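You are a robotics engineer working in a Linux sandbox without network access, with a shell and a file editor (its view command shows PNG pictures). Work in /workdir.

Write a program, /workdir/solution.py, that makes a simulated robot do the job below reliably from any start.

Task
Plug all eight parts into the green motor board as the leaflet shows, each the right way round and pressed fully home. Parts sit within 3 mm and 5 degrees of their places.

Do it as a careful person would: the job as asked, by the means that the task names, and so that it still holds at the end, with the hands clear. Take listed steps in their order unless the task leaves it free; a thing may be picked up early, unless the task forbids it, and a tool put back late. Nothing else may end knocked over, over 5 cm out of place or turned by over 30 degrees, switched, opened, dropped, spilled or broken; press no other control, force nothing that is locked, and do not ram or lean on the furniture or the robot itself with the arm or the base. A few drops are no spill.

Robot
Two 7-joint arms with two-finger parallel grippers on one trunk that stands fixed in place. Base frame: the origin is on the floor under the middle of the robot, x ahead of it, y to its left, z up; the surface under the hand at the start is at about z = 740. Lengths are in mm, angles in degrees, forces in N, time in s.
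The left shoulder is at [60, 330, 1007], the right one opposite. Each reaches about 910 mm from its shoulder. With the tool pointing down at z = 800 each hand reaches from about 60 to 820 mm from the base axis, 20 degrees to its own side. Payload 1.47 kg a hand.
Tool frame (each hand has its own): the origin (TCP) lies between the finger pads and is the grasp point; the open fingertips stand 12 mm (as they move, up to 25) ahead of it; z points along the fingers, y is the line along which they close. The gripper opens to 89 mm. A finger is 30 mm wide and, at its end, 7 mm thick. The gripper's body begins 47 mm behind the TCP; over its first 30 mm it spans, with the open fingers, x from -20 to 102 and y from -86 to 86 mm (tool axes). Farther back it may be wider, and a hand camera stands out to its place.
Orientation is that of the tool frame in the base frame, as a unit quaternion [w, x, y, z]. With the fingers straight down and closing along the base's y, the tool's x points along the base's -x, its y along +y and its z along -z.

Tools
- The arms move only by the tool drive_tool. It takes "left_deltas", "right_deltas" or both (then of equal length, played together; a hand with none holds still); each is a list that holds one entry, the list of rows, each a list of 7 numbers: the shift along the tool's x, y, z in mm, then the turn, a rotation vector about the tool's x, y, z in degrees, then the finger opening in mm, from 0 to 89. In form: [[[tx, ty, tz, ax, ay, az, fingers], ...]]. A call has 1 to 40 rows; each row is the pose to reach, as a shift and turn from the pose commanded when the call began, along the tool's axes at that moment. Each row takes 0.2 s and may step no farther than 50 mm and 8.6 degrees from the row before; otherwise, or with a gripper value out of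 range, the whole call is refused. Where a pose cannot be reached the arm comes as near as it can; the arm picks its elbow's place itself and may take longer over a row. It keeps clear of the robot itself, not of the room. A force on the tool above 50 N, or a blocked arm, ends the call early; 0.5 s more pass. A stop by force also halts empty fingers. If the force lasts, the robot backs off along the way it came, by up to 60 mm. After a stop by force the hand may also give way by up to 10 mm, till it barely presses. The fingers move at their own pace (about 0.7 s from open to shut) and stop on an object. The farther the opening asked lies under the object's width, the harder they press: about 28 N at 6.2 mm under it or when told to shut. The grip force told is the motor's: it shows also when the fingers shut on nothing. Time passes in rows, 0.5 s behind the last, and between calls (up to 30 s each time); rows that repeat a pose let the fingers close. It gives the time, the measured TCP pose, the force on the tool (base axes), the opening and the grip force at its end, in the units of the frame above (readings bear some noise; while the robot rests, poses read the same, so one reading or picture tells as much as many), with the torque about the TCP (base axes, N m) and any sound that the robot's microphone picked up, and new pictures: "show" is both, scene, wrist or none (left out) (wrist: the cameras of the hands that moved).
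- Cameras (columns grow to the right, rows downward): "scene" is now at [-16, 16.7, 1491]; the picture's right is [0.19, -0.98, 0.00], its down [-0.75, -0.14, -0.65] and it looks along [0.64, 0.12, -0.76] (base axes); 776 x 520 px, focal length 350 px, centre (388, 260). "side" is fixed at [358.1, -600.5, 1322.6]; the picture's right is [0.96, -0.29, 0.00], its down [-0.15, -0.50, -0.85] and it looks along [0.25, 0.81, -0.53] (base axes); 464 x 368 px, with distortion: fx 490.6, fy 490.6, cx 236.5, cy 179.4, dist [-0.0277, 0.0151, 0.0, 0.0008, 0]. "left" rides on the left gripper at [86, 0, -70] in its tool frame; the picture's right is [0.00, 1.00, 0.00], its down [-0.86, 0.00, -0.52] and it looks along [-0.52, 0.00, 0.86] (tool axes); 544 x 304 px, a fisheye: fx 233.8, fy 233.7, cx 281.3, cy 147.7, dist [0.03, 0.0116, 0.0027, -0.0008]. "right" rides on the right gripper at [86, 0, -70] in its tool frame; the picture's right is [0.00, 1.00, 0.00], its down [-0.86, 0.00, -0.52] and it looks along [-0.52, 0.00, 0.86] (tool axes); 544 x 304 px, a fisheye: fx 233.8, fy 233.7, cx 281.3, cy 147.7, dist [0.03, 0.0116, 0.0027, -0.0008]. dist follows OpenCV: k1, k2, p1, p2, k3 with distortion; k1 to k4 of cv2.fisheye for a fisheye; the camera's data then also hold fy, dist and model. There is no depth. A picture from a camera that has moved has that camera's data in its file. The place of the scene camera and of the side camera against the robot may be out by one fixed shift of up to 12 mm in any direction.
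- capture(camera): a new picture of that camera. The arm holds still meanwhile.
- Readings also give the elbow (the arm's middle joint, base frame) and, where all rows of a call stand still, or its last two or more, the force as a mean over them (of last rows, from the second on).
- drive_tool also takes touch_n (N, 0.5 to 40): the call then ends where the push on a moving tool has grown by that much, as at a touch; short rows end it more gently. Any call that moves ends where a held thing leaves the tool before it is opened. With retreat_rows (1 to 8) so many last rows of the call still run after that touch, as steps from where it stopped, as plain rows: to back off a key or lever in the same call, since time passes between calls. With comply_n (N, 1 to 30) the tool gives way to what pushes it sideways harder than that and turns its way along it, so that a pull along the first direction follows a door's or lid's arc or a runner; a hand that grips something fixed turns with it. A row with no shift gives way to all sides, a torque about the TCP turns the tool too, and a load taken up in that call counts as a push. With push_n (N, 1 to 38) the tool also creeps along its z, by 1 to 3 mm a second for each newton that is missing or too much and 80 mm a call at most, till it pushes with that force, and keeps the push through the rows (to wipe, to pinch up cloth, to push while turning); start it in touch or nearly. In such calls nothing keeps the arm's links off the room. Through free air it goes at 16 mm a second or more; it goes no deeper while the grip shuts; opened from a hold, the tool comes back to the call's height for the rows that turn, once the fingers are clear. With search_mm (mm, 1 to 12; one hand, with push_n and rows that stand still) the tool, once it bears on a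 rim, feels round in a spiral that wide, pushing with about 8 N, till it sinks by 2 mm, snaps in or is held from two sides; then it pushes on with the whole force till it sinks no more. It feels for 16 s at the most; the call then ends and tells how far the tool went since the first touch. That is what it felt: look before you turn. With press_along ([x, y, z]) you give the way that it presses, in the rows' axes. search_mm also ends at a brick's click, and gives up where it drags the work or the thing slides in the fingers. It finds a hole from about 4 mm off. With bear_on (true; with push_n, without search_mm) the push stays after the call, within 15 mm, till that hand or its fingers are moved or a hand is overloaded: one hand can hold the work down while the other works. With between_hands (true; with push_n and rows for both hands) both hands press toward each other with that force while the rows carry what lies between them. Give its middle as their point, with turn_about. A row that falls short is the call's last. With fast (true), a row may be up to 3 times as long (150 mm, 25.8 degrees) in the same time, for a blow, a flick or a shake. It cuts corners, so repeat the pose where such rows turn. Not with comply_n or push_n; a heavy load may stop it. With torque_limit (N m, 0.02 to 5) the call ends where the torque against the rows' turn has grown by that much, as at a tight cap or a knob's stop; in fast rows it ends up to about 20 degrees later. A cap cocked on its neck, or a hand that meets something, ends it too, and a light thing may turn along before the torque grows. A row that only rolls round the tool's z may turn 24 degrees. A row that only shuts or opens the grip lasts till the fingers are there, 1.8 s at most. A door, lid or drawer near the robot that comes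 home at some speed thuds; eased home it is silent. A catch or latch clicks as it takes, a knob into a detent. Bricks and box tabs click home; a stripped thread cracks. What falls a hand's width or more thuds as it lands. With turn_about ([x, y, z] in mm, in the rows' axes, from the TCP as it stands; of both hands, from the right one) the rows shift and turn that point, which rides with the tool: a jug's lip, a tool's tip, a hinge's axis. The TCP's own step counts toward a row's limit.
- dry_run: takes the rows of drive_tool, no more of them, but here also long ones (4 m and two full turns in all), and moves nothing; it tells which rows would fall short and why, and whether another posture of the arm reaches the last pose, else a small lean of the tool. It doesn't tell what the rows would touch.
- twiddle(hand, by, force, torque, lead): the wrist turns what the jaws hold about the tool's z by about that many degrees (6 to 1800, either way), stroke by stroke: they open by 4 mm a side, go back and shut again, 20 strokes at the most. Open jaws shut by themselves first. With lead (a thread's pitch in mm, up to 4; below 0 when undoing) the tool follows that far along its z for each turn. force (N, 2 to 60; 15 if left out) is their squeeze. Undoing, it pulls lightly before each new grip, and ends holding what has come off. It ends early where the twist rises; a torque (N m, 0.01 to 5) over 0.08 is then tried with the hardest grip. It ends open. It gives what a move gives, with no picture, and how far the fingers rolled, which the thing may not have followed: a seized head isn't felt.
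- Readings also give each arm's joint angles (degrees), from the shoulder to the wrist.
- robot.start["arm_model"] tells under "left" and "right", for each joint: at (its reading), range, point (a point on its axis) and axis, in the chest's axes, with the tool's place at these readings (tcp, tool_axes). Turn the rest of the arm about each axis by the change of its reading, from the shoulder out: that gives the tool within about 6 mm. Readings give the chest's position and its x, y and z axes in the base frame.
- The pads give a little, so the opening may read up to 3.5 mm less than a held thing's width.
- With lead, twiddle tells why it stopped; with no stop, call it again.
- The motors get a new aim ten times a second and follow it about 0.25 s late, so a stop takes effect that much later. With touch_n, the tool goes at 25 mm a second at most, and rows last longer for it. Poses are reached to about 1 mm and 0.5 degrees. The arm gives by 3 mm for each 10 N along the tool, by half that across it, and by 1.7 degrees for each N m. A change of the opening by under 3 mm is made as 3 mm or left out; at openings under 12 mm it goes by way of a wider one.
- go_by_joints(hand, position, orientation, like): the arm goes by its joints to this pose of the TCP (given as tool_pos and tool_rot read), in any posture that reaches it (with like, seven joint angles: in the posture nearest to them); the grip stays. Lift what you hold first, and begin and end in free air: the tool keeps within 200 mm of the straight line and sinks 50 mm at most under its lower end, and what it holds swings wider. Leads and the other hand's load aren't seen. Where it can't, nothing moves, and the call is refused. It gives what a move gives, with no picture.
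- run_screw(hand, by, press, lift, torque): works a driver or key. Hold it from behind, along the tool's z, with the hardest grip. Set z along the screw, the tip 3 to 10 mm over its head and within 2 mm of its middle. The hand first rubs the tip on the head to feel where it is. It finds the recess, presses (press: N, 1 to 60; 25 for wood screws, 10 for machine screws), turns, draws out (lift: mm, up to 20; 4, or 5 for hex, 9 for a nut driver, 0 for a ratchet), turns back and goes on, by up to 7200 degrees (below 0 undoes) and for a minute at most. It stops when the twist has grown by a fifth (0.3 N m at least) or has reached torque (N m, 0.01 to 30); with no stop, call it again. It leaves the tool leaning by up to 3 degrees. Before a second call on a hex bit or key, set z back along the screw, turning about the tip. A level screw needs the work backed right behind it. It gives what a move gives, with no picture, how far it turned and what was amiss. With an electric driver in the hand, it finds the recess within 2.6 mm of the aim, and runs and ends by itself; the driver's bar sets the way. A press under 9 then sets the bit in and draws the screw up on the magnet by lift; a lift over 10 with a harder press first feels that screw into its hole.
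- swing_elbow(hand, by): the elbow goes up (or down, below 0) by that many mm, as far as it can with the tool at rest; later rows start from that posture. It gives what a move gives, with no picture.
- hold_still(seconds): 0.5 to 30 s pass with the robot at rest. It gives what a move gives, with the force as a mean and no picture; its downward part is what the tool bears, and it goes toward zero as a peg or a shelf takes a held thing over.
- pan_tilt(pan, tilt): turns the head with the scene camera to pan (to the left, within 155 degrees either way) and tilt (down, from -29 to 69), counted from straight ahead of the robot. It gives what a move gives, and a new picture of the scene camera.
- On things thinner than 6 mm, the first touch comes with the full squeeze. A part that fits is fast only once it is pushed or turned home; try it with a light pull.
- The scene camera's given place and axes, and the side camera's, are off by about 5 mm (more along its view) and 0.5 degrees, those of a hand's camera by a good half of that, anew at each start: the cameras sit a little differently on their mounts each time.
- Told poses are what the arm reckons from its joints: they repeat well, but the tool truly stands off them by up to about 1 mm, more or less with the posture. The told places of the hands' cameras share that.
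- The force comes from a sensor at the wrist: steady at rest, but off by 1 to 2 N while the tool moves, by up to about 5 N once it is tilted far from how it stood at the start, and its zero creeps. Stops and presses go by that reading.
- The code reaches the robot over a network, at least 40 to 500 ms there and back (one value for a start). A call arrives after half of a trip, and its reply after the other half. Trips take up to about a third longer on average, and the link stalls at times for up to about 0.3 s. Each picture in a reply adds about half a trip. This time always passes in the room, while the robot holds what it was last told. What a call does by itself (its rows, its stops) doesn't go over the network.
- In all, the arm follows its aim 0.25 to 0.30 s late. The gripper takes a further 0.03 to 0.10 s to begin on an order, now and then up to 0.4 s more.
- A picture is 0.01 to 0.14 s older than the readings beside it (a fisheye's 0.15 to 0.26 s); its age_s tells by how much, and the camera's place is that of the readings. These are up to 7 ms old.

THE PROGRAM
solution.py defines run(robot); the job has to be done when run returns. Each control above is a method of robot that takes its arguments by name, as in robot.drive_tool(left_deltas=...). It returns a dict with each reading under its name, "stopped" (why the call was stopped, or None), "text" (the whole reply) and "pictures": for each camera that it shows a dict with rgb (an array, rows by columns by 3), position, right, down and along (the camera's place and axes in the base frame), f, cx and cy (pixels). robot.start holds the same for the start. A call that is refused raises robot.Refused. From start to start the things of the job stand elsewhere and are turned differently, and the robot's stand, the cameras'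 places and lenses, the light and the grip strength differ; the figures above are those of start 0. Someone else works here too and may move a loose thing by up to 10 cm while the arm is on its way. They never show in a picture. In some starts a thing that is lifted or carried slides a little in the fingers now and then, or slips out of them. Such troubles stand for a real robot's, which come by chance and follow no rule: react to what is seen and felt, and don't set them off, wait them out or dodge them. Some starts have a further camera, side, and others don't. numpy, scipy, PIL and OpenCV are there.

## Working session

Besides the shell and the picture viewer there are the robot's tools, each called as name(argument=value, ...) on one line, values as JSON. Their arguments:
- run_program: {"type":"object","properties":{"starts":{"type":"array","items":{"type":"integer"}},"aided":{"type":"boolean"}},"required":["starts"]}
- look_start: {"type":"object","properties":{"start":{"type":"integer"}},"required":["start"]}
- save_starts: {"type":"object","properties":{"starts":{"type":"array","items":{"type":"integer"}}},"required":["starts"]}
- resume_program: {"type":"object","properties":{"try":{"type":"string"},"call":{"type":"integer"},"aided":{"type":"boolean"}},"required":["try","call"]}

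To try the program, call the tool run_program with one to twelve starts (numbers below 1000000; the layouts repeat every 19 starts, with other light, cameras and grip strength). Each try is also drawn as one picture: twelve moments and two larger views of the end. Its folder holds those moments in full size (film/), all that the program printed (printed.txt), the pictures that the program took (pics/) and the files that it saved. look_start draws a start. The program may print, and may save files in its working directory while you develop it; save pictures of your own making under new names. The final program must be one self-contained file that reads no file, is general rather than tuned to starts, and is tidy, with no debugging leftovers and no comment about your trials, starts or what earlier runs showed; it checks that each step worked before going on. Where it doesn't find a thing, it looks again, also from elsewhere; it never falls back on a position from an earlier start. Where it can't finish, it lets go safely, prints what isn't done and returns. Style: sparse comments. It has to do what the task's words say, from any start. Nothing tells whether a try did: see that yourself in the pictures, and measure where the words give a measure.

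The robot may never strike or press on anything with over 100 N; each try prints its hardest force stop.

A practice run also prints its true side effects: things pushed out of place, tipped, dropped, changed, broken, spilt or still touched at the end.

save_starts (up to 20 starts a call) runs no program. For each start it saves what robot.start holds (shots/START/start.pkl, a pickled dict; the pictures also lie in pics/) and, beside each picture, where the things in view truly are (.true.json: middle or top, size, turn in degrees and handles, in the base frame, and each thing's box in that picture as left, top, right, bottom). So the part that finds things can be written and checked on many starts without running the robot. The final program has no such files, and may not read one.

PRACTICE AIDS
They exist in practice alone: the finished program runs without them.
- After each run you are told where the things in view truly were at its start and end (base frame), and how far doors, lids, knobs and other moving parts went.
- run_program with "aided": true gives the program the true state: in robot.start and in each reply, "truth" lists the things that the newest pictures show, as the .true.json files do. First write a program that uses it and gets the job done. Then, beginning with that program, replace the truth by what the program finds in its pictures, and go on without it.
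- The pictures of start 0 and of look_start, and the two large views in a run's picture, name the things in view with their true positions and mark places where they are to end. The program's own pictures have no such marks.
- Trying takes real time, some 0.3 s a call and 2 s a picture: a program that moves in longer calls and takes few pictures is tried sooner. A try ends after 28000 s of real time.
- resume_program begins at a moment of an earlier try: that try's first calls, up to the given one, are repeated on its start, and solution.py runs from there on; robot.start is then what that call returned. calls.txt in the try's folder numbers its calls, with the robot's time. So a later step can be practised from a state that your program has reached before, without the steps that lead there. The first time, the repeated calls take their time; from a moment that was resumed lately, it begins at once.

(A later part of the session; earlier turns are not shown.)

```bash
cd /workdir; wc -l src/*; cat src/60_job.py
```

```text
  101 src/00_head.py
  102 src/10_solid.py
  132 src/15_models.py
  172 src/20_view.py
   42 src/30_track.py
   25 src/32_calibrate.py
  153 src/35_search.py
  197 src/40_scene.py
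   66 src/45_reach.py
  164 src/50_arm.py
  111 src/55_grips.py
  529 src/60_job.py
 1794 total


# ---------------------------------------------------------------- the job

LOOKOUTS = [np.array([x, y, TABLE + 15]) for x, y in (
    (540, 190), (560, -70), (440, 60), (620, 60), (600, 330), (420, 330), (420, -180), (680, -130), (240, 0))]
Plan = collections.namedtuple('Plan', 'merit arm grip tool then')


class Job:
    def __init__(self, robot):
        self.robot, self.scene = robot, Scene()
        self.board = self.scene.board
        self.arms = [Arm(robot, side, self.scene) for side in ('left', 'right')]
        self.troubles = Trouble, robot.Refused, ValueError, cv2.error
        self.tried = collections.defaultdict(float)
        self.examined, self.searched, self.proud = None, [], np.inf

    def other(self, arm):
        return self.arms[arm is self.arms[0]]

    def nearest(self, point):
        return min(self.arms, key=lambda arm: arm.distance(point))

    def use(self, arm):
        self.other(arm).park()
        return arm

    # ------------------------------------------------------------ looking

    def calibrate(self, arm):
        for x, y in ((390, 200), (350, 120), (370, 60)):
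            spot = aim((x, arm.sign * y, TABLE + 65), 0)
            arm.jump(raised(spot, 90))
            views = []
            for opening in (89, 35):
                arm.move(spot, grip=opening, rest=4)
                views.append(arm.look())
            arm.move(raised(spot, 90), grip=89)
            if calibrate(arm.camera, views) > .85:
                return arm.jump(arm.home)
        raise Trouble(f'the {arm.side} camera could not be calibrated')

    def overviews(self, near=None):
        for point in LOOKOUTS if near is None else sorted(LOOKOUTS, key=lambda p: norm(p - near)):
            arm = self.use(self.nearest(point))
            yield from filter(None, [arm.watch(point, 80 * arm.sign, 20, 300)])

    def survey(self):
        views = []
        for view in self.overviews():
            views.append(view)
            if len(views) > 1 and all([g.pose is not None or g.find(*views[-2:]) for g in self.scene.grounds]):
                return self.scene.find_leaflet(views)
        raise Trouble('the board or the tray was not found')

    def track(self, ground, arm, views, others):
        """Keeps up with the board or the tray; tells whether these views still fit it."""
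        if ground.follow(views, others) is not False:
            return True
        print(f'Looking for the {ground.NAME} again.')
        above = filter(None, (arm.watch(ground.pose[:3, 3], azimuth, 20, 300) for azimuth in (80, -80, 0)))
        if not ground.find(*views, others=others) and not any(map(ground.find, above)):
            if arm.held or not any(map(ground.find, self.overviews(ground.pose[:3, 3]))):
                raise Trouble(f'the {ground.NAME} was not found')
        return False

    def close_views(self, arm, point):
        for _ in range(3):
            views = self.use(arm).views(point)
            if not views or all(self.track(g, arm, views, [t.solid for t in self.scene.loose])
                                for g in self.scene.grounds if norm(g.pose[:3, 3] - point) < 170):
                break
        return views

    def examine(self, arm, point, kind):
        views = self.close_views(arm, point)
        if len(views) < 2:
            return None
        self.scene.update(views, point, kind)
        thing = self.scene.closest(kind, point, 70)
        if thing and norm((thing.middle - point)[:2]) < 25:
            self.examined = arm, thing
        note('examine', arm.side, kind.name, thing and (thing.middle, angle(thing.pose[:3, 2], Z), thing.trust))
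        return thing

    def hints(self, kind):
        """Places to look for a part, the likeliest first."""
        scene = self.scene
        last, scene.hint = scene.hint, None
        if last is not None:
            yield np.r_[last[:2], scene.level(last) + 10]
        for view in self.overviews(scene.tray.pose[:3, 3] if last is None else last):
            for ground in scene.grounds:
                if norm((ground.pose - view.tool)[:2, 3]) < 150:
                    ground.find(view)
            scene.forget(kind, np.zeros(3), np.inf)
            evidence = scene.evidence([view])
            things = [recognise(kind, evidence, seed, scene.level, ()) for seed in evidence[0].blobs(kind)
                      if scene.clear(seed[None], 10)]
            things = [t for t in things if t and t.trust > .08]
            for thing in sorted(things, key=lambda t: -t.trust - .2 * scene.tray.covers(t.middle))[:3]:
                if all(norm(thing.middle - point) > 25 for point in self.searched):
                    self.searched.append(thing.middle)
                    yield thing.middle

    def locate(self, socket):
        """The known loose parts for a socket; if there are none, it looks for them."""
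        kind, inserter = socket.kind, self.nearest(apply(self.board.pose, socket.pose[:3, 3]))
        if self.scene.hint is None and self.scene.parts(kind):
            return self.scene.parts(kind)
        for point in self.hints(kind):
            arm = min(self.arms, key=lambda a: (a.crosses(point, 1.6), max(abs(a.distance(point) - 510), 180),
                                                a is not inserter))
            thing = self.examine(arm, point, kind)
            if thing:
                self.searched = []
                return [thing] if self.board.covers(thing.middle) else self.scene.parts(kind)
        self.searched = []
        raise Trouble(f'no {kind.name} was found')

    def see_hold(self, arm, view, fresh=False):
        """Where the picture shows the held part, in the tool's frame; None if it is not as it was gripped.

        One picture doesn't tell depth: a fresh hold is corrected across the ray, a later one along the fingers.
        """
        def fitted(degrees, spread):
            return fit_part(held.kind, [view], view.tool @ held.pose, spread, margin=-.3, spans=(7, 5, 3, 2, 1.5),
                            axes=(view.tool @ turn(Y, degrees))[:3, :3])

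        held = arm.held
        slant = -angle(held.middle - arm.camera.mount[:3, 3], Z)
        fit = fitted(slant, (1, .4, .02, .02, .02, .02)) if fresh else fitted(90, (3, .4, .02, .02, .02, .02))
        free = fitted(slant, (4, .4, .02, 3, 8, .1))
        note('hold', fit.moved[:2], fit.support, fit.count, 'free', free.moved, free.support, arm.opening)
        if fit.support < max(.3, .62 * free.support) or norm(fit.moved[:3]) > (2.5 if fresh else 6.5):
            return None
        if fresh or abs(fit.moved[0]) > 1.5:
            held.pose = inv(view.tool) @ fit.pose
        return inv(view.tool) @ fit.pose

    def check_hold(self, arm, view, fresh=False):
        held = self.see_hold(arm, view, fresh)
        if held is None:
            raise Trouble(f'the {arm.held.kind.name} has shifted in the fingers')
        return held

    # ------------------------------------------------------------ planning

    def seats(self, arm, socket, but=None, among=True, spare=1.):
        """Each grip's merit for putting the part into the socket, and the tool's pose when it is home."""
        G, home = grips(socket.kind), self.board.pose @ socket.pose
        merit, tools = G.options(arm, raised(home, 2), self.scene.relief(home[:3, 3], but),
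                                 among & np.isfinite(G.seating), spare)
        inward = (self.board.pose - home)[:3, 3] / 75
        return merit + G.seating + .1 * (tools[:, :3, 0] @ inward - norm(inward)), shift(z=-2) @ tools

    def choose(self, things, socket, arms):
        thing, plan = max(((t, p) for t in things for p in self.plans(t, socket, arms)),
                          key=lambda c: c[1].merit + .15 * (self.examined == (c[1].arm, c[0])))
        if plan.merit == -np.inf:
            self.scene.forget(thing.kind, thing.middle)
            raise Trouble(f'there is no grip for the {thing.kind.name}')
        return thing, plan

    def plans(self, thing, socket, arms):
        """Take it and put it in; pass it to the other hand; or set it down at a handier place."""
        G, relief, plans = grips(thing.kind), self.scene.around(thing), []
        seats = {arm: self.seats(arm, socket, thing)[0] for arm in self.arms}
        upright = thing.pose[2, 2] > .7 and thing.kind is not FUSE
        prospect = max((s + G.merit).max() for s in seats.values()) if upright else .7
        for arm in arms:
            merit, tools = G.options(arm, thing.pose, relief)
            merit += G.merit - self.tried[arm]
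            i = np.argmax(merit + seats[arm])
            plans.append(Plan(merit[i] + seats[arm][i], arm, i, tools[i],
                              functools.partial(self.insert, arm, socket, i)))
            i = np.argmax(merit)
            plans.append(Plan(min(merit[i], prospect) - .9, arm, i, tools[i],
                              functools.partial(self.set_down, arm, socket)))
            if thing.pose[2, 2] < .7:
                plans += self.plan_pass(arm, socket, merit, tools, seats[self.other(arm)])
        note('plans', [(round(p.merit, 2), p.arm.side, p.then.func.__name__) for p in plans])
        return plans

    def plan_pass(self, giver, socket, merit, tools, seats):
        G = grips(socket.kind)
        takes = np.where(G.upper, G.merit + np.maximum(seats, -np.inf if socket.kind is FUSE else -1.5), -np.inf)
        takes -= self.tried[self.other(giver)]
        pairs = itertools.product(G.leaders(np.where(G.lower, merit, -np.inf), 6), G.leaders(takes, 8))
        for give, take in sorted(pairs, key=lambda p: -merit[p[0]] - takes[p[1]]):
            if not G.clash(give, take):
                T = meeting(giver, self.other(giver), G.poses[give], G.poses[take], self.scene.bench())
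                if T is not None:
                    then = functools.partial(self.pass_over, giver, socket, T, take, np.isfinite(seats[take]))
                    return [Plan(min(merit[give], takes[take]), giver, give, tools[give], then)]
        return []

    # ------------------------------------------------------------ handling

    def grasp(self, arm, kind, i, tool, deeper=0.):
        """From a little way off, closes on the part with grip i at that tool pose, or deeper as far as it goes."""
        G = grips(kind)
        arm.move(tool @ shift(z=-22), grip=G.width[i] + SLACK, pace=10)
        short = arm.feel(tool, pace=2.5)
        if short and short > 2.5:
            arm.move(arm.tool @ shift(z=-25), pace=10)
            raise Trouble(f'the fingers met something at the {kind.name}')
        if short is None and (deeper or gap(arm.tool, tool)[0] > .6):
            arm.feel(raised(tool, -deeper), pace=.6)
        arm.follow([arm.tool], grip=0, rest=3)
        off = unstep(inv(arm.tool) @ tool)
        note('grasp', G.width[i], arm.opening, short, off)
        if not -2.5 < arm.opening - G.width[i] < 2:
            arm.open(max(arm.opening, G.width[i]) + SLACK)
            arm.move(arm.tool @ shift(z=-25), pace=10)
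            raise Trouble(f'the {kind.name} was not gripped as meant')
        self.scene.snapped, self.proud = False, np.inf
        arm.held, arm.width = Thing(kind, step(off * (1, 0, 1, 0, 1, 0)) @ inv(G.poses[i])), arm.opening

    def pick(self, thing, plan):
        arm, kind = plan.arm, thing.kind
        self.tried[arm] += .25 * grips(kind).kin(plan.grip)
        arm.travel(plan.tool @ shift(z=-40), grips(kind).width[plan.grip] + SLACK + 24)
        view = arm.look()
        self.scene.loose.remove(thing)
        self.scene.hint = thing.middle
        fit = fit_part(kind, [view], thing.pose, (1.5, 1.5, .2, .2, .2, 2), self.scene.solids())
        share = likeness(kind, self.scene.evidence([view]), fit.pose)[1]
        note('pick', fit.moved, fit.support, share)
        if share * (.5 + fit.support) < min(.2, thing.trust / 2) or norm(fit.moved[:3]) > 3:
            raise Trouble(f'the {kind.name} has been moved')
        flat = np.ptp(apply(thing.pose, kind.cloud)[:, 2]) < 9
        self.grasp(arm, kind, plan.grip, fit.pose @ inv(thing.pose) @ plan.tool, 3.5 * flat)
        self.check_hold(arm, arm.look(), True)

    def set_down(self, arm, socket):
        """Puts the held part on the bare table, turned to suit the hand that is to take it next."""
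        held, scene = arm.held, self.scene
        kind, ways = held.kind, []
        for rest, spin in itertools.product(kind.rests, kind.spins):
            tilt = angle((rest @ spin @ inv(held.pose))[:3, 2], -Z)
            ways.append((tilt - 30 * (rest[2, 2] > .99), rest @ spin))
        rest = min(ways, key=lambda w: w[0])[1]
        G, taker = grips(kind), self.nearest(apply(self.board.pose, socket.pose[:3, 3]))
        next_grip = G.poses[np.argmax(self.seats(taker, socket)[0] + G.merit)] if rest[2, 2] > .99 else None
        for spot in sorted(scene.free_spots(), key=lambda p: norm(p - arm.tool[:3, 3])):
            ways = []
            for yaw in range(0, 360, 15):
                T = pose(spot) @ turn(Z, yaw) @ rest
                tool = T @ inv(held.pose)
                twists = [abs(wrap(heading(tool[:, 0]) - arm.outward(spot)))]
                if next_grip is not None:
                    twists.append(abs(wrap(heading((T @ next_grip)[:, 0]) - taker.outward(spot))))
                ways.append((max(*twists, 100) + .1 * gap(tool, arm.tool)[1], T, tool))
            for _, T, tool in sorted(ways, key=lambda w: w[0]):
                if arm.reaches(raised(tool, 15)):
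                    self.use(arm).travel(raised(tool, 40))
                    arm.move(raised(tool, 14), pace=12)
                    arm.feel(raised(tool, -12))
                    arm.open(arm.width + SLACK + 8)
                    scene.hint = apply(T, kind.middle)
                    return arm.move(arm.tool @ shift(z=-35), pace=8)
        raise Trouble('there is no free place on the table')

    def pass_over(self, giver, socket, T, take, inserts):
        """Hands the part, held by its foot, to the other hand, which takes it by its head."""
        taker, kind = self.other(giver), socket.kind
        G, offer = grips(kind), T @ inv(giver.held.pose)
        self.tried[taker] += .25 * G.kin(take)
        giver.move(giver.lifted(giver.tool), pace=12)
        giver.travel(aim(self.scene.bench() + (-20, 100 * giver.sign, 90), heading(giver.tool[:, 0])))
        giver.travel(offer @ shift(z=-70))
        taker.travel(T @ G.poses[take] @ shift(z=-170), 60)
        giver.move(offer, pace=15)
        held = self.check_hold(giver, giver.look())
        views = []
        for offset in TAKER_VIEWS:
            taker.move(giver.tool @ held @ G.poses[take] @ offset)
            views.append(taker.look())
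        cover = fingers(giver.opening)
        fit = Fit(lambda v, T, span: edge_marks(kind.shape, v, T, span, [(cover, T @ inv(held))]), views,
                  giver.tool @ held, pose(apply(giver.tool @ held, kind.middle), giver.tool[:3, :3]),
                  (3, 3, 3, 1, 2, 1), (8, 6, 4, 3, 2, 1.5))
        note('pass', fit.moved, fit.support, fit.count)
        if fit.support < .4:
            raise Trouble(f'the {kind.name} was not seen in the other hand')
        self.grasp(taker, kind, take, fit.pose @ G.poses[take])
        giver.open(giver.width + SLACK + 8)
        giver.move(giver.tool @ shift(z=-70), pace=12)
        taker.move(taker.tool @ shift(z=-40), pace=12)
        giver.move(giver.tool @ shift(z=-50))
        giver.park()
        self.check_hold(taker, taker.look(), True)
        return self.insert(taker, socket, take) if inserts else self.set_down(taker, socket)

    def sight(self, arm):
        """Looks at the held part and the board; gives the part's pose in the tool's frame, None if the board moved."""
        view = arm.look()
        held = self.check_hold(arm, view)
        others = [(arm.held.kind.prisms, view.tool @ held)]
        return held if self.track(self.board, arm, [view], others) else None

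    def approach(self, arm, socket, i):
        """Brings the part over its socket; gives its home in the board's frame."""
        G = grips(socket.kind)
        for _ in range(3):
            merit, tools = self.seats(arm, socket, among=np.arange(len(G.merit)) == i, spare=.6)
            if merit[i] == -np.inf:
                break
            before = self.board.pose
            self.use(arm).travel(raised(tools[i], 35))
            if self.sight(arm) is not None and close(before, self.board.pose, 12, 4):
                return inv(before) @ tools[i] @ inv(G.poses[i])
        raise Trouble('the socket cannot be reached with this grip')

    def insert(self, arm, socket, i):
        kind, home = socket.kind, self.approach(arm, socket, i)
        held, across = arm.held.pose, turn(Z, heading((inv(self.board.pose) @ arm.tool)[:, 0]))[:2, :2]
        asides = [across @ a for a in ((0, 0), (1.2, 0), (-1.2, 0), (0, .9), (0, -.9))]

        def goal(high):
            return self.board.pose @ shift(*asides[0], kind.travel + high) @ home @ inv(held)

        def foot():
            return (inv(self.board.pose @ shift(z=kind.travel) @ home) @ arm.tool @ held)[:3, 3]

        arm.move(goal(10), pace=10)
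        gauged = False
        for _ in range(6):
            held = self.sight(arm)
            if held is None:
                break
            arm.move(goal(4), pace=4)
            for most in (.5, .7):
                if norm(foot()[:2] - asides[0]) > most:
                    arm.move(goal(4))
            arm.feel(goal(-3 - kind.lead), pace=.8)
            touch = foot()[2]
            note('touch', foot())
            if -1.2 - kind.lead < touch < 2.8:
                arm.bear(42 if grips(kind).backed[i] else kind.thrust, goal(-kind.travel - 2)[2, 3])
                note('seat', kind.name, self.scene.snapped, round(arm.force[2]))
                arm.unload()
                if self.scene.snapped:
                    return self.release(arm, socket)
                held = self.see_hold(arm, arm.look())
                note('foot', held is not None and foot())
                sunk = held is not None and foot()[2] < np.clip(touch, -1, .8) - 1.5
                askew = held is not None and norm(foot()[:2]) > (2 if sunk else 2.8)
                if sunk and not askew or not self.lift(arm, askew):
                    return self.release(arm, socket)
                asides.pop(0)
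                if held is None or askew or not asides:
                    break
            elif gauged:
                break
            else:
                # The touch tells what the picture can't: where the part lies along the camera's ray.
                ray, gauged = apply(held, kind.middle) - arm.camera.mount[:3, 3], True
                arm.held.pose = pose(ray / ray[2] * .6 * (touch - .6 + kind.lead * (touch < 0))) @ held
            arm.move(raised(arm.tool, max(1, 7 - foot()[2])), pace=4)
        raise Trouble(f'the {kind.name} does not go into its socket')

    def lift(self, arm, askew=False):
        """Lifts the held part a little, rocking it if it is caught askew; if it sticks fast, puts the hand back."""
        def free():
            return (arm.force - arm.tare)[2] > -3

        arm.follow([raised(arm.tool, 9)], pace=1.5, rest=1)
        note('lift', arm.force - arm.tare)
        pivot = pose(arm.held.pose[:3, 3])
        for axis in (Y, X):
            if askew and not free():
                arm.follow([arm.tool @ pivot @ turn(axis, a) @ inv(pivot) for a in (5, 5, -5, -5) * 2 + (0,)])
                note('rock', arm.force - arm.tare)
        if free():
            return True
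        arm.bear(5)
        return False

    def release(self, arm, socket):
        arm.unload()
        arm.open(arm.width + SLACK + 2)
        self.scene.hint = arm.tool[:3, 3].copy()
        arm.move(arm.tool @ shift(z=-25), pace=8)
        self.press(arm, socket)

    def press(self, arm, socket):
        """Presses a part that stands in its socket with the fingertips, and feels how far it stands proud."""
        kind, home = socket.kind, self.board.pose @ socket.pose
        crown = apply(home, kind.crown)
        relief = Relief([(self.board.fittings + socket.part, self.board.pose)], crown)
        ways = []
        for lean, azimuth, x in itertools.product((0, 6, 12, 18), range(0, 360, 15), (0, -8, 8)):
            if kind.straddle and (x or azimuth % 180):
                continue
            T = turn(turn(Z, arm.outward(crown))[:3, 1], -lean) @ aim((0, 0, 0), heading(home[:, 0]) + azimuth)
            corner = np.sign(T[2, :2].round(2)) * (15, 3)
            T = pose(crown) @ T @ shift(corner[0] or x, corner[1], -tip_reach(kind.straddle))
            room = relief.room(raised(T, 3 + 2 * bool(kind.straddle))[None], kind.straddle)[0]
            cost = .05 * lean + 20 * abs(T[2, 0]) + .02 * abs(x) + .3 * abs(np.sin(np.radians(azimuth)))
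            ways.append((cost + .002 * gap(T, arm.tool)[1] - room, T))
        tool = next((T for cost, T in sorted(ways, key=lambda w: w[0])
                     if cost < np.inf and arm.reaches(T) and arm.reaches(raised(T, 30))), None)
        if tool is None:
            raise Trouble(f'the {kind.name} cannot be pressed')
        self.use(arm).travel(raised(tool, kind.travel + 8), kind.straddle)
        arm.move(raised(tool, kind.travel + 8), pace=10, rest=2)
        short = arm.feel(raised(tool, -4), pace=1.5)
        if short is not None and short < kind.travel + 7:
            arm.bear(38 if self.scene.snapped else 46, tool[2, 3] - 5)
        self.proud = arm.tool[2, 3] - tool[2, 3]
        note('press', kind.name, self.scene.snapped, short and round(short - 4, 1), self.proud, round(arm.force[2]))
        arm.unload()
        arm.follow([arm.tool], grip=kind.straddle and kind.straddle + 5, rest=2)
        arm.move(raised(arm.tool, 25), pace=10)

    # ------------------------------------------------------------ the steps

    def fetch(self, socket):
        thing, plan = self.choose(self.locate(socket), socket, self.arms)
        if self.examined != (plan.arm, thing):
            point = thing.middle
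            thing = self.examine(plan.arm, point, socket.kind)
            if thing is None:
                self.scene.forget(socket.kind, point)
                raise Trouble(f'the {socket.kind.name} is no longer where it was')
            thing, plan = self.choose([thing], socket, [plan.arm])
        self.pick(thing, plan)
        if self.lift(plan.arm, angle(thing.pose[:3, 2], Z) > 6):
            plan.then()
        else:
            self.release(plan.arm, socket)

    def is_home(self, socket, arm):
        """Judges by sound, touch and sight; presses again a part that stands in the socket but isn't home."""
        for presses in (2, 1, 0):
            views = self.close_views(arm, apply(self.board.pose @ socket.pose, socket.kind.middle))
            off = self.scene.misfit(socket, views) if views else None
            seen = off is not None and norm(off[:2]) < 2.5 and norm(off[3:]) < 10
            if self.scene.snapped and (abs(self.proud) < 1.6 or seen and abs(off[2]) < 1.6):
                return True
            if not seen:
                return False
            if abs(self.proud) < 1 and abs(off[2]) < 1.3 and norm(off[3:]) < 4:
                return True
            if presses:
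                self.press(arm, socket)
        return False

    def put_away(self, arm, socket):
        """Sets the held part down on a free place, or else where it is."""
        arm.tare = arm.force
        try:
            (self.set_down if self.lift(arm) else self.release)(arm, socket)
        finally:
            if arm.held:
                arm.feel(raised(arm.tool, TABLE - arm.tool[2, 3]), pace=4)
                arm.open(arm.width + SLACK)
                self.scene.hint = arm.tool[:3, 3].copy()
                arm.move(arm.tool @ shift(z=-35), pace=8)

    def let_go(self, arm, socket):
        arm.unload()
        if arm.held and not self.other(arm).held:
            return self.put_away(arm, socket)
        arm.open(max(arm.opening, arm.width) + SLACK)
        arm.follow([arm.tool @ shift(z=-50)], pace=12)
        if self.other(arm).held:
            arm.follow([arm.tool @ shift(z=-70)])

    def safely(self, action, *args):
        try:
            action(*args)
        except self.troubles as trouble:
            print(f'While clearing the hands: {trouble}.')

    def recover(self, socket):
        """Draws the hands apart, sets down what they still hold, and brings them upright."""
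        for arm in sorted(self.arms, key=lambda a: a.held is not None):
            if not close(arm.tool, arm.home, 10):
                self.safely(self.let_go, arm, socket)
        for arm in self.arms:
            if angle(arm.tool[:3, 2], -Z) > 40 and not arm.held:
                self.safely(arm.park)

    def plug(self, socket):
        self.tried.clear()
        self.scene.snapped, self.proud = False, np.inf
        for _ in range(14):
            try:
                home = apply(self.board.pose, socket.pose[:3, 3])
                if self.scene.snapped or self.scene.hint is not None and norm((self.scene.hint - home)[:2]) < 25:
                    if self.is_home(socket, min(self.arms, key=lambda a: norm(a.tool[:3, 3] - home))):
                        self.board.fill(self.board.filled + [socket])
                        self.scene.hint = None
                        return True
                self.fetch(socket)
            except self.troubles as trouble:
                print(f'Trying again: {trouble}.')
                self.recover(socket)
        return False

    def work(self):
        for arm in self.arms:
            self.calibrate(arm)
        self.survey()
        for number, socket in enumerate(SOCKETS, 1):
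            if not self.plug(socket):
                raise Trouble(f'the {socket.kind.name} could not be plugged in')
            print(f'{number}: the {socket.kind.name} is home.')

    def finish(self):
        left = [s for s in SOCKETS if s not in self.board.filled]
        if any(arm.held for arm in self.arms):
            self.recover(left[0])
        for arm in self.arms:
            self.safely(arm.park)
        print(f'Not plugged in: {", ".join(s.kind.name for s in left)}.' if left else 'All eight parts are home.')


def run(robot):
    job = Job(robot)
    try:
        job.work()
    except job.troubles as trouble:
        print(f'Stopped: {trouble}.')
    job.finish()
```

```bash
cd /workdir; cat src/40_scene.py src/45_reach.py
```

```text
# ---------------------------------------------------------------- the scene

class Ground:
    """Flat slabs with fittings on them; its frame lies on the top slab."""

    def __init__(self, slabs, fittings):
        self.slabs, self.fittings, self.pose = slabs, fittings, None
        self.shape = Shape(slabs, 3)

    def covers(self, point, margin=0.):
        return self.slabs[0].outside(np.r_[apply(inv(self.pose), point)[:2], self.slabs[0].z1]) <= margin

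    def marks(self, view, T, span, others):
        return edge_marks(self.shape, view, T, span, [(self.fittings, T), *others])

    def fit(self, views, T, others, spans):
        spread = (4, 4, .1, .02, .02, 2) if views[0].far else (4, 4, 2, .3, .3, 2)
        return Fit(functools.partial(self.marks, others=others), views, T, T, spread, spans, 6)

    def accept(self, fits):
        fit = max((f for f in fits if f.support > .3 and f.count > 35), key=lambda f: f.count, default=None)
        if fit:
            self.pose = fit.pose
        return bool(fit)

    def find(self, *views, others=()):
        """Searches pictures for it; from far off, it is taken to be near its last place and heading."""
        top, fits = self.slabs[-1], []
        for view in views:
            for guess, yaw in itertools.product(find_slabs(view, self.slabs), self.TURNS):
                T = guess @ turn(Z, yaw) @ shift(*-(top.lo + top.hi)[:2] / 2)
                if not view.far or self.pose is None or close(T, self.pose, 200, 180 / len(self.TURNS)):
                    fits.append(self.fit([view], T, others, (7, 7, 5, 3, 2, 1.5)))
        return self.accept(fits)

    def follow(self, views, others=()):
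        """Tells whether the views show it at or near its place; None if they hardly show that place."""
        fit = self.fit(views, self.pose, others, (6, 4, 3, 2, 1.5))
        return None if fit.sought < 80 else self.accept([fit])


class Tray(Ground):
    NAME, TURNS = 'tray', (0, 90, 180, 270)

    def __init__(self):
        super().__init__([box(0, 0, 170, 190, -12, -4, 'wood'), box(0, 7.5, 160, 165, -4, 0, 'foam')],
                         [box(0, 5, 8.5, 22.5, 0, 6)])


class Board(Ground):
    NAME, TURNS = 'board', (0, 180)

    def __init__(self):
        super().__init__([box(0, 0, 190, 130, -17.6, -11.6), box(0, 0, 169.9, 109.9, -1.6, 0, 'board')], [])
        self.fill([])

    def fill(self, sockets):
        self.filled = sockets
        self.fittings = [p for s in SOCKETS for p in s.fittings] + [p for s in sockets for p in s.part]

    def marks(self, view, T, span, others):
        if view.far and self.filled:
            return super().marks(view, T, span, others)
        lines = line_marks(view, T, span, [(self.fittings, T), *others])
        return lines if span < 2.5 else tuple(map(np.concatenate, zip(lines, super().marks(view, T, span, others))))


class Relief:
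    """The heights round a point, grown by ever wider margins (sideways, upward)."""
    CELL, SIZE = .5, 440
    MARGINS, MERITS = ((.8, .5), (2, .5), (3.5, .5), (3.5, 2.5)), (-np.inf, -1, -.4, -.08, 0)

    def __init__(self, solids, centre, bias=0.):
        self.corner = centre[:2] - self.CELL * self.SIZE / 2
        heights = np.full((self.SIZE, self.SIZE), TABLE, np.float32)
        for c in sorted((apply(T, p.corners) for prisms, T in solids for p in prisms), key=lambda c: c[:, 2].max()):
            cv2.fillConvexPoly(heights, cv2.convexHull(np.int32((c[:, :2] - self.corner) / self.CELL + .5)),
                               float(c[:, 2].max()))
        self.heights = np.array([
            cv2.dilate(heights, cv2.getStructuringElement(cv2.MORPH_ELLIPSE, (2 * round(side / self.CELL) + 1,) * 2))
            + up + bias for side, up in self.MARGINS])

    def room(self, tools, opening):
        """Merits for the room that the fingers have at tool poses that are turned alike."""
        points = finger_cloud(round(opening)) @ tools[0, :3, :3].T
        points = points[points[:, 2] + tools[:, 2, 3].min() < self.heights.max()] + tools[:, None, :3, 3]
        cells = np.clip((points[..., :2] - self.corner) / self.CELL + .5, 0, self.SIZE - 1).astype(int)
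        return np.take(self.MERITS, (self.heights[:, cells[..., 1], cells[..., 0]] < points[..., 2]).all(2).sum(0))


@functools.cache
def finger_cloud(opening):
    return cloud(fingers(opening, 0), 4)


class Scene:
    """What is known of the board, the tray, the leaflet and the loose parts.

    hint: where the part in work was last let go or seen; snapped: whether it has been heard to snap in.
    """

    def __init__(self):
        self.board, self.tray = self.grounds = Board(), Tray()
        self.leaflet, self.loose, self.hint, self.snapped = np.inf, [], None, False

    def slabs(self):
        return [(s, g.pose) for g in self.grounds for s in g.slabs]

    def solids(self, but=None):
        return [(g.fittings, g.pose) for g in self.grounds] + [t.solid for t in self.loose if t is not but]

    def level(self, point):
        return max([TABLE] + [T[2, 3] + s.z1 for s, T in self.slabs()
                              if s.outside(np.r_[apply(inv(T), point)[:2], s.z1 - .1]) < 0])

    def relief(self, centre, but=None, bias=0.):
        return Relief([([s], T) for s, T in self.slabs()] + self.solids(but), centre, bias)

    def around(self, thing):
        """The relief round a part, counted from its underside where it rests on a slab or the table."""
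        bias = thing.lowest - self.level(thing.middle)
        return self.relief(thing.middle, thing, bias if bias < 3.5 else 0)

    def evidence(self, views):
        return [Evidence(v, self.slabs(), self.solids()) for v in views]

    def find_leaflet(self, views):
        """Finds how far ahead the leaflet's foot is, from its pictures of the board."""
        points = np.concatenate([v.on_level(TABLE + 20)[cv2.erode(np.uint8(
            (v.masks['board'] | v.masks['green']) & v.clear), np.ones((4, 4))) > 0] for v in views])
        ahead = max(g.pose[0, 3] for g in self.grounds) + 100
        points = points[(norm(points - self.board.pose[:3, 3]) > 125) & (points[:, 0] > ahead)]
        self.leaflet = np.percentile(points[:, 0], .5) if len(points) > 200 else ahead + 50

    def clear(self, points, margin=20):
        """Whether the points keep off the leaflet, which leans back."""
        return (points[:, 0] - .5 * np.clip(points[:, 2] - TABLE - 20, 0, 250)).max() < self.leaflet - margin

    def update(self, views, centre, wanted):
        """Makes out the loose parts round centre; those of the wanted kind always anew."""
        region = drum(*centre[:2], 70, 0, 1000)
        before, self.loose = self.loose, []
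        evidence = self.evidence(views)
        self.loose = [t for t in before if region.outside(t.middle) > 0
                      or t.kind is not wanted and likeness(t.kind, evidence, t.pose)[1] > .25]
        for e in evidence:
            e.account([t.solid for t in self.loose])
        for kind in dict.fromkeys(s.kind for s in SOCKETS if s not in self.board.filled):
            seeds = np.reshape([b for e in evidence for b in e.blobs(kind, region)], (-1, 3))
            while len(seeds):
                group = norm(seeds - seeds[0]) < max(14, kind.radius)
                seed, seeds = seeds[group].mean(0), seeds[~group]
                if all(t.distance(seed) > 2 for t in self.loose):
                    thing = recognise(kind, evidence, seed, self.level, self.solids())
                    if thing and thing.trust > .3 and all(t.distance(thing.middle) > 1 for t in self.loose):
                        self.loose.append(thing)
                        for e in evidence:
                            e.account([thing.solid])

    def forget(self, kind, point, within=30):
        self.loose = [t for t in self.loose if t.kind is not kind or norm((t.middle - point)[:2]) > within]

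    def parts(self, kind):
        return [t for t in self.loose if t.kind is kind]

    def closest(self, kind, point, within):
        things = [t for t in self.parts(kind) if norm((t.middle - point)[:2]) < within]
        return min(things, key=lambda t: norm(t.middle - point), default=None)

    def misfit(self, socket, views):
        """How the part in a socket stands off its home (shift and turn); None if there is no part."""
        kind, home, filled = socket.kind, self.board.pose @ socket.pose, self.board.filled
        self.forget(kind, home[:3, 3])
        self.board.fill([s for s in filled if s is not socket])
        evidence, others = self.evidence(views), self.solids()
        self.board.fill(filled)
        results = []
        starts = [shift(z=k * kind.travel) for k in (0, .5, 1)]
        for start in starts + [starts[1] @ turn(axis, 11) for axis in (X, -X, Y, -Y)]:
            fit = fit_part(kind, views, home @ start, (1.5, 1.5, 3, 3, 3, 2), others)
            gain, share = likeness(kind, evidence, fit.pose)
            results.append((gain * (1 + fit.support), share * (.5 + fit.support), fit.pose))
        _, trust, T = max(results, key=first)
        T = pose(-kind.middle) @ inv(home) @ T @ pose(kind.middle)
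        note('misfit', kind.name, unstep(T), trust)
        return unstep(T) * (1, 1, 1, 1, 1, kind.order > 0) if trust > .2 else None

    def bench(self):
        """A place before the tray which both hands reach, well inside the table's edges."""
        return np.r_[np.clip(self.tray.pose[:2, 3] + (-125, 90), (430, -30), (550, 60)), TABLE]

    def free_spots(self):
        spots = [self.bench() + (x, y, 0) for x in (-10, -50, -90) for y in range(-120, 121, 40)]
        return [p for p in spots if all(norm((t.middle - p)[:2]) > 75 for t in self.loose)
                and not any(g.covers(p, 65) for g in self.grounds)]


# ---------------------------------------------------------------- the arms

CRUISE = TABLE + 58


class Chain:
    """An arm's kinematics."""
    EASY = np.array([0., 25, 0, 115, 0, 50, 0])
    MARGINS = np.array([12, 12, 12, 38, 12, 12, 20])

    def __init__(self, start, side):
        model = start['arm_model'][side]
        chest = pose(start['chest position'], np.transpose(start['chest axes']))
        self.at, (self.lo, self.hi) = np.array(model['at']), np.transpose(model['range'])
        self.points, self.axes = apply(chest, model['point']), unit(model['axis'] @ chest[:3, :3].T)
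        self.tool = chest @ pose(model['tcp'], Rotation.from_matrix(np.transpose(model['tool_axes'])).as_matrix())
        self.shoulder = self.points[0]

    def forward(self, q):
        """The tool's pose, and each joint's point and axis."""
        T, points, axes = np.eye(4), [], []
        for p, a, d in zip(self.points, self.axes, q - self.at):
            points.append(apply(T, p))
            axes.append(T[:3, :3] @ a)
            R = cv2.Rodrigues(np.radians(d) * a)[0]
            T = T @ pose(p - R @ p, R)
        return T @ self.tool, np.array(points), np.array(axes)

    def solve(self, goal, spare=1.):
        """Joint angles with the elbow up, or None; spare scales their margins to the ends of their ranges."""
        wrist = apply(goal, (0, 0, -247)) - self.shoulder
        if norm(wrist) > 770 - 40 * spare:
            return None
        for roll in (0,) if goal[2, 2] < -.85 else (0, 35, -35):
            q = self.EASY.copy()
            q[0], q[2] = heading(wrist) * self.axes[0, 2], roll
            T, _, axes = self.forward(q)
            q[6] = np.clip(unstep(goal @ inv(T))[3:] @ axes[6], -150, 150)
            if self.converge(q, goal, spare):
                return q
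        return None

    def converge(self, q, goal, spare):
        ease = np.array([1, 1, .15, 1, .7, 1, 1])
        for _ in range(25):
            T, points, axes = self.forward(q)
            error = np.r_[(goal[:3, 3] - T[:3, 3]) / 4, unstep(goal @ inv(T))[3:]]
            if norm(error) < .2:
                return ((q > self.lo + spare * self.MARGINS).all() and (q < self.hi - spare * 20).all()
                        and points[3:, 2].min() > TABLE + 70 + spare * 20)
            J = np.c_[np.cross(axes, T[:3, 3] - points) * np.pi / 720, axes].T * ease
            d = ease * (J.T @ np.linalg.solve(J @ J.T + .003 * np.eye(6), error))
            q += d * min(1, 25 / np.abs(d).max())
        return False


def to_station(T):
    """Position, swing away from straight down (a rotation vector's x and y), and spin."""
    swing = unit(np.cross(-Z, T[:3, 2])) * angle(-Z, T[:3, 2])
    return np.r_[T[:3, 3], swing[:2], heading((step([0, 0, 0, *-swing]) @ T)[:, 0])]


def from_station(s):
    return step([*s[:5], 0]) @ aim((0, 0, 0), s[5])
```

```bash
cd /workdir; cat src/50_arm.py src/55_grips.py; cat dev/lib.py dev/x_base.py
```

```text
class Arm:
    """An arm with its hand camera; held is the part between its fingers, posed in the tool's frame."""

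    def __init__(self, robot, side, scene):
        self.robot, self.side, self.scene = robot, side, scene
        self.sign = 1 if side == 'left' else -1
        self.camera, self.chain = Camera(), Chain(robot.start, side)
        self.home = aim((370, self.sign * 470, 940), 0)
        self.grip, self.held, self.width = 89., None, 0.
        self.read(robot.start)
        self.tare = self.force

    def read(self, reply):
        w, x, y, z = reply[self.side + '_tool_rot']
        self.tool = pose(reply[self.side + '_tool_pos'], Rotation.from_quat([x, y, z, w]).as_matrix())
        self.force = np.array(reply[self.side + '_wrist_force'])
        self.opening = reply[self.side + '_gripper_width']
        self.joints = np.array(reply[self.side + '_joint angles'])
        self.reply = reply
        self.scene.snapped |= 'snap' in str(reply.get('heard'))
        if self.held and self.opening < max(self.width - 4, 2):
            kind, self.held = self.held.kind, None
            self.scene.hint = self.tool[:3, 3].copy()
            raise Trouble(f'the {kind.name} slipped out')

    def distance(self, point):
        return norm((point - self.chain.shoulder)[:2])

    def outward(self, point):
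        return heading(point - self.chain.shoulder)

    def crosses(self, point, spare):
        """Whether the point lies too near the other arm."""
        return self.sign * point[1] < (.2 * spare - .8) * point[0]

    def reaches(self, T, spare=1.):
        hand = apply(T, HAND_CLOUD)
        return (hand[:, 2].min() > CRUISE - 12 + 8 * spare and self.scene.clear(hand, 20 * spare)
                and not self.crosses(T[:3, 3], spare) and self.chain.solve(T, spare) is not None)

    def follow(self, path, grip=None, pace=25., rest=0, **how):
        """Goes through the poses at pace mm a row; tells whether it got there without a stop."""
        self.grip = self.grip if grip is None else float(np.clip(grip, 0, 89))
        poses = []
        for A, B in zip([self.tool, *path], path):
            far, turned = gap(A, B)
            n = int(max(far / pace, turned / 7.5)) + 1
            poses += [blend(A, B, (k + 1) / n) for k in range(n)]
        poses += poses[-1:] * rest
        while poses:
            rows = list(itertools.takewhile(lambda d: norm(d[3:]) < 170,
                                            (unstep(inv(self.tool) @ T) for T in poses[:40])))
            poses = poses[len(rows):]
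            self.read(self.robot.drive_tool(
                **{self.side + '_deltas': [[[*map(float, d), self.grip] for d in rows]]}, **how))
            if self.reply['stopped'] or poses and not close(poses[0], self.tool, pace + 9, 8.5):
                return False
        return close(path[-1], self.tool, 3.5, 2.5)

    def move(self, goal, **how):
        if not self.follow([goal], **how) and (self.reply['stopped'] or not self.follow([goal], **how)):
            raise Trouble(f'the {self.side} hand was held up')

    def feel(self, goal, pace=2.):
        """Goes from free air toward goal until it touches something; gives how far it stayed short."""
        self.tare = self.force
        self.follow([goal], pace=pace, touch_n=3.)
        return gap(self.tool, goal)[0] if self.reply['stopped'] else None

    def bear(self, newtons, floor=-np.inf):
        """Brings the downward push to newtons in small steps, with little force to the sides, or sinks to floor."""
        inward = unit((self.chain.shoulder - self.tool[:3, 3]) * (1, 1, 0))
        for _ in range(35):
            force = self.force - self.tare
            if abs(newtons - force[2]) < 1.5 or self.tool[2, 3] < floor:
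                break
            down = np.clip(.7 * (newtons - force[2]), -8, 4 if force[2] < 20 else 2.5)
            self.follow([pose((.28 * inward - Z) * down + .4 * force * (1, 1, 0)) @ self.tool], pace=1.5)
            note('  bear', down, self.tool[:3, 3], self.force - self.tare)
            if self.reply['stopped']:
                break

    def unload(self):
        if (self.force - self.tare)[2] > 3:
            self.bear(1)

    def open(self, opening):
        self.held = None
        self.follow([self.tool], grip=opening, rest=2)

    def look(self):
        self.follow([self.tool], rest=1, show='wrist')
        return View(self.reply['pictures'][self.side], self.tool, self.opening, self.camera)

    def jump(self, goal):
        x, y, z, w = Rotation.from_matrix(goal[:3, :3]).as_quat()
        like = self.chain.solve(goal, .4)
        self.read(self.robot.go_by_joints(hand=self.side, position=goal[:3, 3].tolist(), orientation=[w, x, y, z],
                                          **({} if like is None else {'like': like.tolist()})))

    def lifted(self, T):
        """T, raised so far that the hand and its load pass over everything."""
        points = [p.corners for p in fingers(self.opening) + fingers(self.width if self.held else self.grip) + HAND]
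        if self.held:
            points.append(apply(self.held.pose, self.held.kind.cloud))
        return raised(T, max(0, CRUISE - apply(T, np.concatenate(points))[:, 2].min()))

    def route(self, goal):
        """A low way to goal that keeps off the leaflet and turns the wrist the way its range allows."""
        target = self.chain.solve(goal, .4)
        if target is None:
            raise Trouble(f'a pose is out of the {self.side} hand\'s reach')
        spins = [to_station(self.chain.forward(q)[0])[5] for q in np.linspace(self.joints, target, 16)]
        a, b = to_station(self.tool), to_station(goal)
        b[5] += 360 * round((a[5] + wrap(np.diff(spins)).sum() - b[5]) / 360)
        aside = np.r_[450, (a[1:3] + b[1:3]) / 2]
        for stations in ([a, b], [a, np.r_[aside, a[3:]], np.r_[aside, b[3:]], b]):
            path = []
            for s, t in zip(stations, stations[1:]):
                n = int(max(norm(t[:3] - s[:3]) / 29, norm(t[3:] - s[3:]) / 7)) + 1
                path += [self.lifted(from_station(u)) for u in np.linspace(s, t, n + 1)[1:]]
            if all(self.scene.clear(apply(T, HAND_CLOUD), 8) for T in path):
                break
        return path

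    def travel(self, goal, grip=None):
        """Goes up, across, and to goal or as near over it as is safe."""
        if self.lifted(self.tool)[2, 3] > self.tool[2, 3] + 2:
            self.move(self.lifted(self.tool), pace=12)
        self.grip = self.grip if grip is None else grip
        path = self.route(goal)
        if not self.follow(path, pace=35) and (gap(self.tool, path[-1])[0] > 15 or not self.follow(path[-1:])):
            self.move(raised(self.tool, max(0, TABLE + 160 - self.tool[2, 3])))
            self.jump(raised(goal, max(0, TABLE + 160 - goal[2, 3])))
            self.move(path[-1])

    def park(self):
        if gap(self.tool, self.home)[0] > 10:
            self.travel(self.home)
            if np.abs(self.joints - self.chain.solve(self.home)).max() > 20:
                self.jump(self.home)

    def watch(self, point, azimuth, lean=0., distance=145.):
        """A picture of point, with the camera turned by azimuth from the outward way; None if out of reach."""
        outward = self.outward(point)
        T = aim((0, 0, 0), outward + azimuth, lean)
        T = pose(point - apply(T @ CAMERA, (0, 0, distance))) @ T
        for back in (0, 20, 40, 65, 90):
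            goal = self.lifted(pose(turn(Z, outward)[:3, 0] * -back) @ T)
            if self.reaches(goal):
                self.travel(goal, None if self.held else 89)
                return self.look()
        return None

    def views(self, point, distance=145.):
        """Pictures of point from three sides, beginning with the side where the camera is."""
        way = -1 if wrap(heading(self.tool[:, 0]) - self.outward(point)) > 0 else 1
        views = []
        for azimuth, lean in ((-75, 0), (0, 20), (75, 0), (125, 0), (-125, 0)):
            if len(views) < 3:
                views += filter(None, [self.watch(point, way * azimuth, lean, distance)])
        return views


# ---------------------------------------------------------------- choosing grips

SLACK = 6.


class Grips:
    """The ways to hold a kind, as tool poses in its frame; those of a family are turned alike.

    backed: the fingertips bear on a ledge; seating: the merit for putting the part in;
    lower, upper: fit for giving it to the other hand, and for taking it.
    """

    def __init__(self, kind):
        self.kind, self.families, rows = kind, [], []
        for (handle, axis, merit), side, roll in itertools.product(kind.handles, (1, -1), range(0, 360, 10)):
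            ahead = turn(axis, roll)[:3, :3] @ (-Z if axis[2] == 0 else X)
            frame = pose((handle.lo + handle.hi) / 2, np.c_[np.cross(side * axis, ahead), side * axis, ahead])
            family = list(self.family(handle, frame, merit))
            if family:
                self.families.append(np.arange(len(family)) + len(rows))
                rows += family
        self.poses, self.width, self.merit, self.backed, off_centre, low, high = map(np.array, zip(*rows))
        lean = np.degrees(np.arccos(np.clip(-self.poses[:, 2, 2], -1, 1)))
        self.seating = np.where((lean < 25) & (off_centre < 5.5),
                                .3 * self.backed - .035 * lean - .03 * off_centre, -np.inf)
        self.lower = (lean > 85) & (high < kind.split - 1)
        self.upper = (lean < 25) & (low > kind.split + 1)

    def family(self, handle, frame, merit):
        kind, back = self.kind, inv(frame)
        face, body, middle = apply(back, cloud([handle], 1)), apply(back, kind.cloud), apply(back, kind.middle)
        width = np.ptp(face[:, 1])
        face = face[face[:, 1] > width / 2 - .01][:, ::2]
        wider = body[np.abs(body[:, 1]) > width / 2 + .7][:, ::2]
        for x, z in itertools.product(np.arange(-21, 22, 1.5), face[:, 1].min() + np.arange(2, 13, 1)):
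            pad = face[(np.abs(face[:, 0] - x) < 14.3) & (face[:, 1] < z - .9)]
            if len(pad) < 6 or ((np.abs(wider[:, 0] - x) < 16.5) & (wider[:, 1] < z + 1.3)).any():
                continue
            centre = pad.mean(0)
            overhang = np.clip(abs(centre[0] - x) - 11, 0, None)
            score = (min(norm(pad.std(0)) / 4.6, 1) + np.interp(z - pad[:, 1].min(), (0, 7, 11), (0, 1, 1.05)) + merit
                     - .1 * overhang - .015 * (abs(x - middle[0]) + norm(centre - middle[::2])))
            tips = apply(frame, [(x - 15, 0, z), (x + 15, 0, z)])[:, 2]
            under = wider[(np.abs(wider[:, 0] - x) < 13) & (wider[:, 1] < z + 2.4)]
            yield (frame @ shift(x, 0, z - tip_reach(width)), width, score, len(under) > 0,
                   norm(apply(frame, (centre[0], 0, centre[1]))[:2]), tips.min(), tips.max())

    def options(self, arm, T, relief, among=True, spare=1.):
        """For each grip of a part at T: its merit there (-inf if it can't be had), and the tool's pose."""
        merit, best = np.full(len(self.poses), -np.inf), np.zeros_like(self.poses)
        among = np.broadcast_to(among, merit.shape)
        for spin, rows in itertools.product(self.kind.spins, self.families):
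            rows = rows[among[rows]]
            tools = T @ spin @ self.poses[rows]
            if not len(rows) or angle(tools[0, :3, 2], -Z) > 36:
                continue
            room = relief.room(tools, self.width[rows[0]] + SLACK)
            tool = tools[np.argmax(room + self.merit[rows])]
            if np.isfinite(room).any() and arm.reaches(tool, spare) and arm.reaches(tool @ shift(z=-40), spare):
                twist = abs(wrap(heading(tool[:, 0]) - arm.outward(tool[:3, 3])))
                room -= .008 * angle(tool[:3, 2], -Z) + .004 * max(twist - 100, 0) + .0005 * twist
                room -= .002 * max(arm.distance(tool[:3, 3]) - 670, 0)
                better = room > merit[rows]
                merit[rows[better]], best[rows[better]] = room[better], tools[better]
        return merit, best

    def kin(self, i):
        """Which grips are of grip i's family."""
        return np.isin(np.arange(len(self.poses)), next(rows for rows in self.families if i in rows))

    def leaders(self, merit, count):
        """The best grip of each of the best families."""
        best = [rows[merit[rows].argmax()] for rows in self.families]
        return sorted((i for i in best if np.isfinite(merit[i])), key=lambda i: -merit[i])[:count]

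    def clash(self, giver, taker):
        """Whether two hands with these grips would meet, also while the taker looks from either side."""
        back = inv(self.poses[giver]) @ self.poses[taker]
        digits = finger_cloud(round(self.width[taker] + SLACK))
        for offset in (np.eye(4), *TAKER_VIEWS):
            for points, margin in ((digits, 1), (HAND_CLOUD, 10)):
                points = apply(back @ offset, points)
                if (any(p.outside(points).min() < margin for p in fingers(self.width[giver] + SLACK))
                        or any(p.outside(points).min() < 10 for p in HAND)):
                    return True
        return False


grips = functools.cache(Grips)
TAKER_VIEWS = shift(0, -40, -40), shift(0, 40, -40), shift(0, 0, -25)
ATTITUDES = np.array([from_station([0, 0, 0, *(tilt * turn(Z, way)[:2, 0]), spin])
                      for tilt in range(0, 91, 15) for way in range(0, 360, 20 if tilt else 360)
                      for spin in range(0, 360, 20)])


def meeting(giver, taker, give, take, place):
    """A pose for a part in the air over place where two arms can have these grips on it, or None."""
    parts = ATTITUDES @ inv(take)
    strain = 0
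    for arm, tools in ((giver, parts @ give), (taker, parts @ take)):
        strain += np.arccos(tools[:, :3, 2] @ unit(np.array([.45, -.5 * arm.sign, -.74]))) ** 2
        strain += .3 * np.clip(-tools[:, 2, 0], 0, 1) ** 2 - .1 * tools[:, 0, 0]
    for high, i in itertools.product((70, 100, 130, 160), np.argsort(strain)[:40]):
        T = pose(place + (0, 40 * giver.sign, high), parts[i, :3, :3])
        needed = [(giver, T @ give), (taker, T @ take), (giver, T @ give @ shift(z=-70)),
                  (taker, T @ take @ shift(z=-170)), *((taker, T @ take @ v) for v in TAKER_VIEWS[:2])]
        if all(arm.reaches(tool) for arm, tool in needed):
            return T
    return None
import glob,pickle,sys,os
sys.path.insert(0,'/workdir/dev')
for _f in sorted(glob.glob('/workdir/src/*.py')):
    exec(compile(open(_f).read(),_f,'exec'))
from mont import mont
os.chdir('/workdir')
np.set_printoptions(precision=2,suppress=True,linewidth=170)
def crop(view,c,half=(60,48),k=4,gamma=.7):
    c=np.round(c).astype(int)
    im=cv2.copyMakeBorder(view.rgb[...,::-1],200,200,200,200,0)[c[1]+200-half[1]:c[1]+200+half[1],c[0]+200-half[0]:c[0]+200+half[0]]
    im=cv2.resize((255*(im/255.)**gamma).astype(np.uint8),None,fx=k,fy=k,interpolation=cv2.INTER_CUBIC)
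    def dots(uv,col):
        for u in (uv-c+half+.5)*k-.5: cv2.circle(im,(int(u[0]*16),int(u[1]*16)),16,col,-1,cv2.LINE_AA,4)
    return im,dots
def load12(s):
    log=pickle.load(open(f'/workdir/runs/012_start{s}/log.pkl','rb')); out=[]; cams={}
    for side in ('left','right'):
        cams[side]=Camera()
        sup=calibrate(cams[side],[View(e[2],e[3],e[4],cams[side]) for e in log if e[0]==side and e[1]=='fingers'])
        cams[side].sup=sup
    for e in log:
        v=View(e[2],e[3],e[4],cams[e[0]]); v.tag,v.side,v.truth=e[1],e[0],e[5]; out.append(v)
    return out,cams
KINDS=[CPU, DRIVER, RELAY, FUSE, PLUG, KNOB]; KIND={k.name:k for k in KINDS}
def load(run):
    d=pickle.load(open(f'/workdir/runs/{run}/log.pkl','rb')); cams={}
    for s,(e,w) in d['cams'].items(): cams[s]=Camera(e); cams[s].white=w
    class L(dict):
        def __missing__(self,n):
            e=d['log'][n-1]
            v=View(dict(e['data'],rgb=cv2.imdecode(e['data']['rgb'],1)),e['tool'],e['opening'],cams[e['side']])
            v.e=e; v.truth=e['truth']; v.side=e['side']; self[n]=v; return v
    l=L(); l.n=len(d['log']); l.cams=cams; l.leaflet=d['leaflet']; l.log=d['log']
    return l
def scene_of(l,n):
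    e=l[n].e; sc=Scene(); sc.board.pose,sc.tray.pose=e['board'],e['tray']; sc.board.fill([SOCKETS[i] for i in e['filled']])
    sc.loose=[Thing(KIND[k],T) for k,T in e['loose']]
    sc.leaflet=l.leaflet if np.ndim(l.leaflet)==0 else l.leaflet[:,0].min()
    return sc
def truth(v,name): return [(t['centre'],t.get('turn'),t.get('tilt')) for t in v.truth or [] if t['name']==name]
class FakeRobot:
    Refused=KeyError
    start=pickle.load(open('/workdir/shots/0/start.pkl','rb'))
def job_of(l,n):
    job=Job(FakeRobot()); job.scene=scene_of(l,n); job.board=job.scene.board
    for a in job.arms: a.scene=job.scene; a.camera=l.cams[a.side]
    return job

def restore(robot, run, n):
    d = pickle.load(open(f'/workdir/runs/{run}/log.pkl', 'rb')); e = d['log'][n - 1]
    s0 = pickle.load(open('/workdir/shots/0/start.pkl', 'rb'))
    for k in ('arm_model', 'chest position', 'chest axes'): robot.start.setdefault(k, s0[k])
    job = Job(robot); sc = job.scene
    for a in job.arms: a.camera.correct(d['cams'][a.side][0]); a.camera.white = d['cams'][a.side][1]
    sc.board.pose, sc.tray.pose, sc.leaflet = e['board'], e['tray'], d['leaflet']; sc.board.fill([SOCKETS[i] for i in e['filled']])
    sc.loose = [Thing([k for k in KINDS if k.name == name][0], T) for name, T in e['loose']]
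    return job
```

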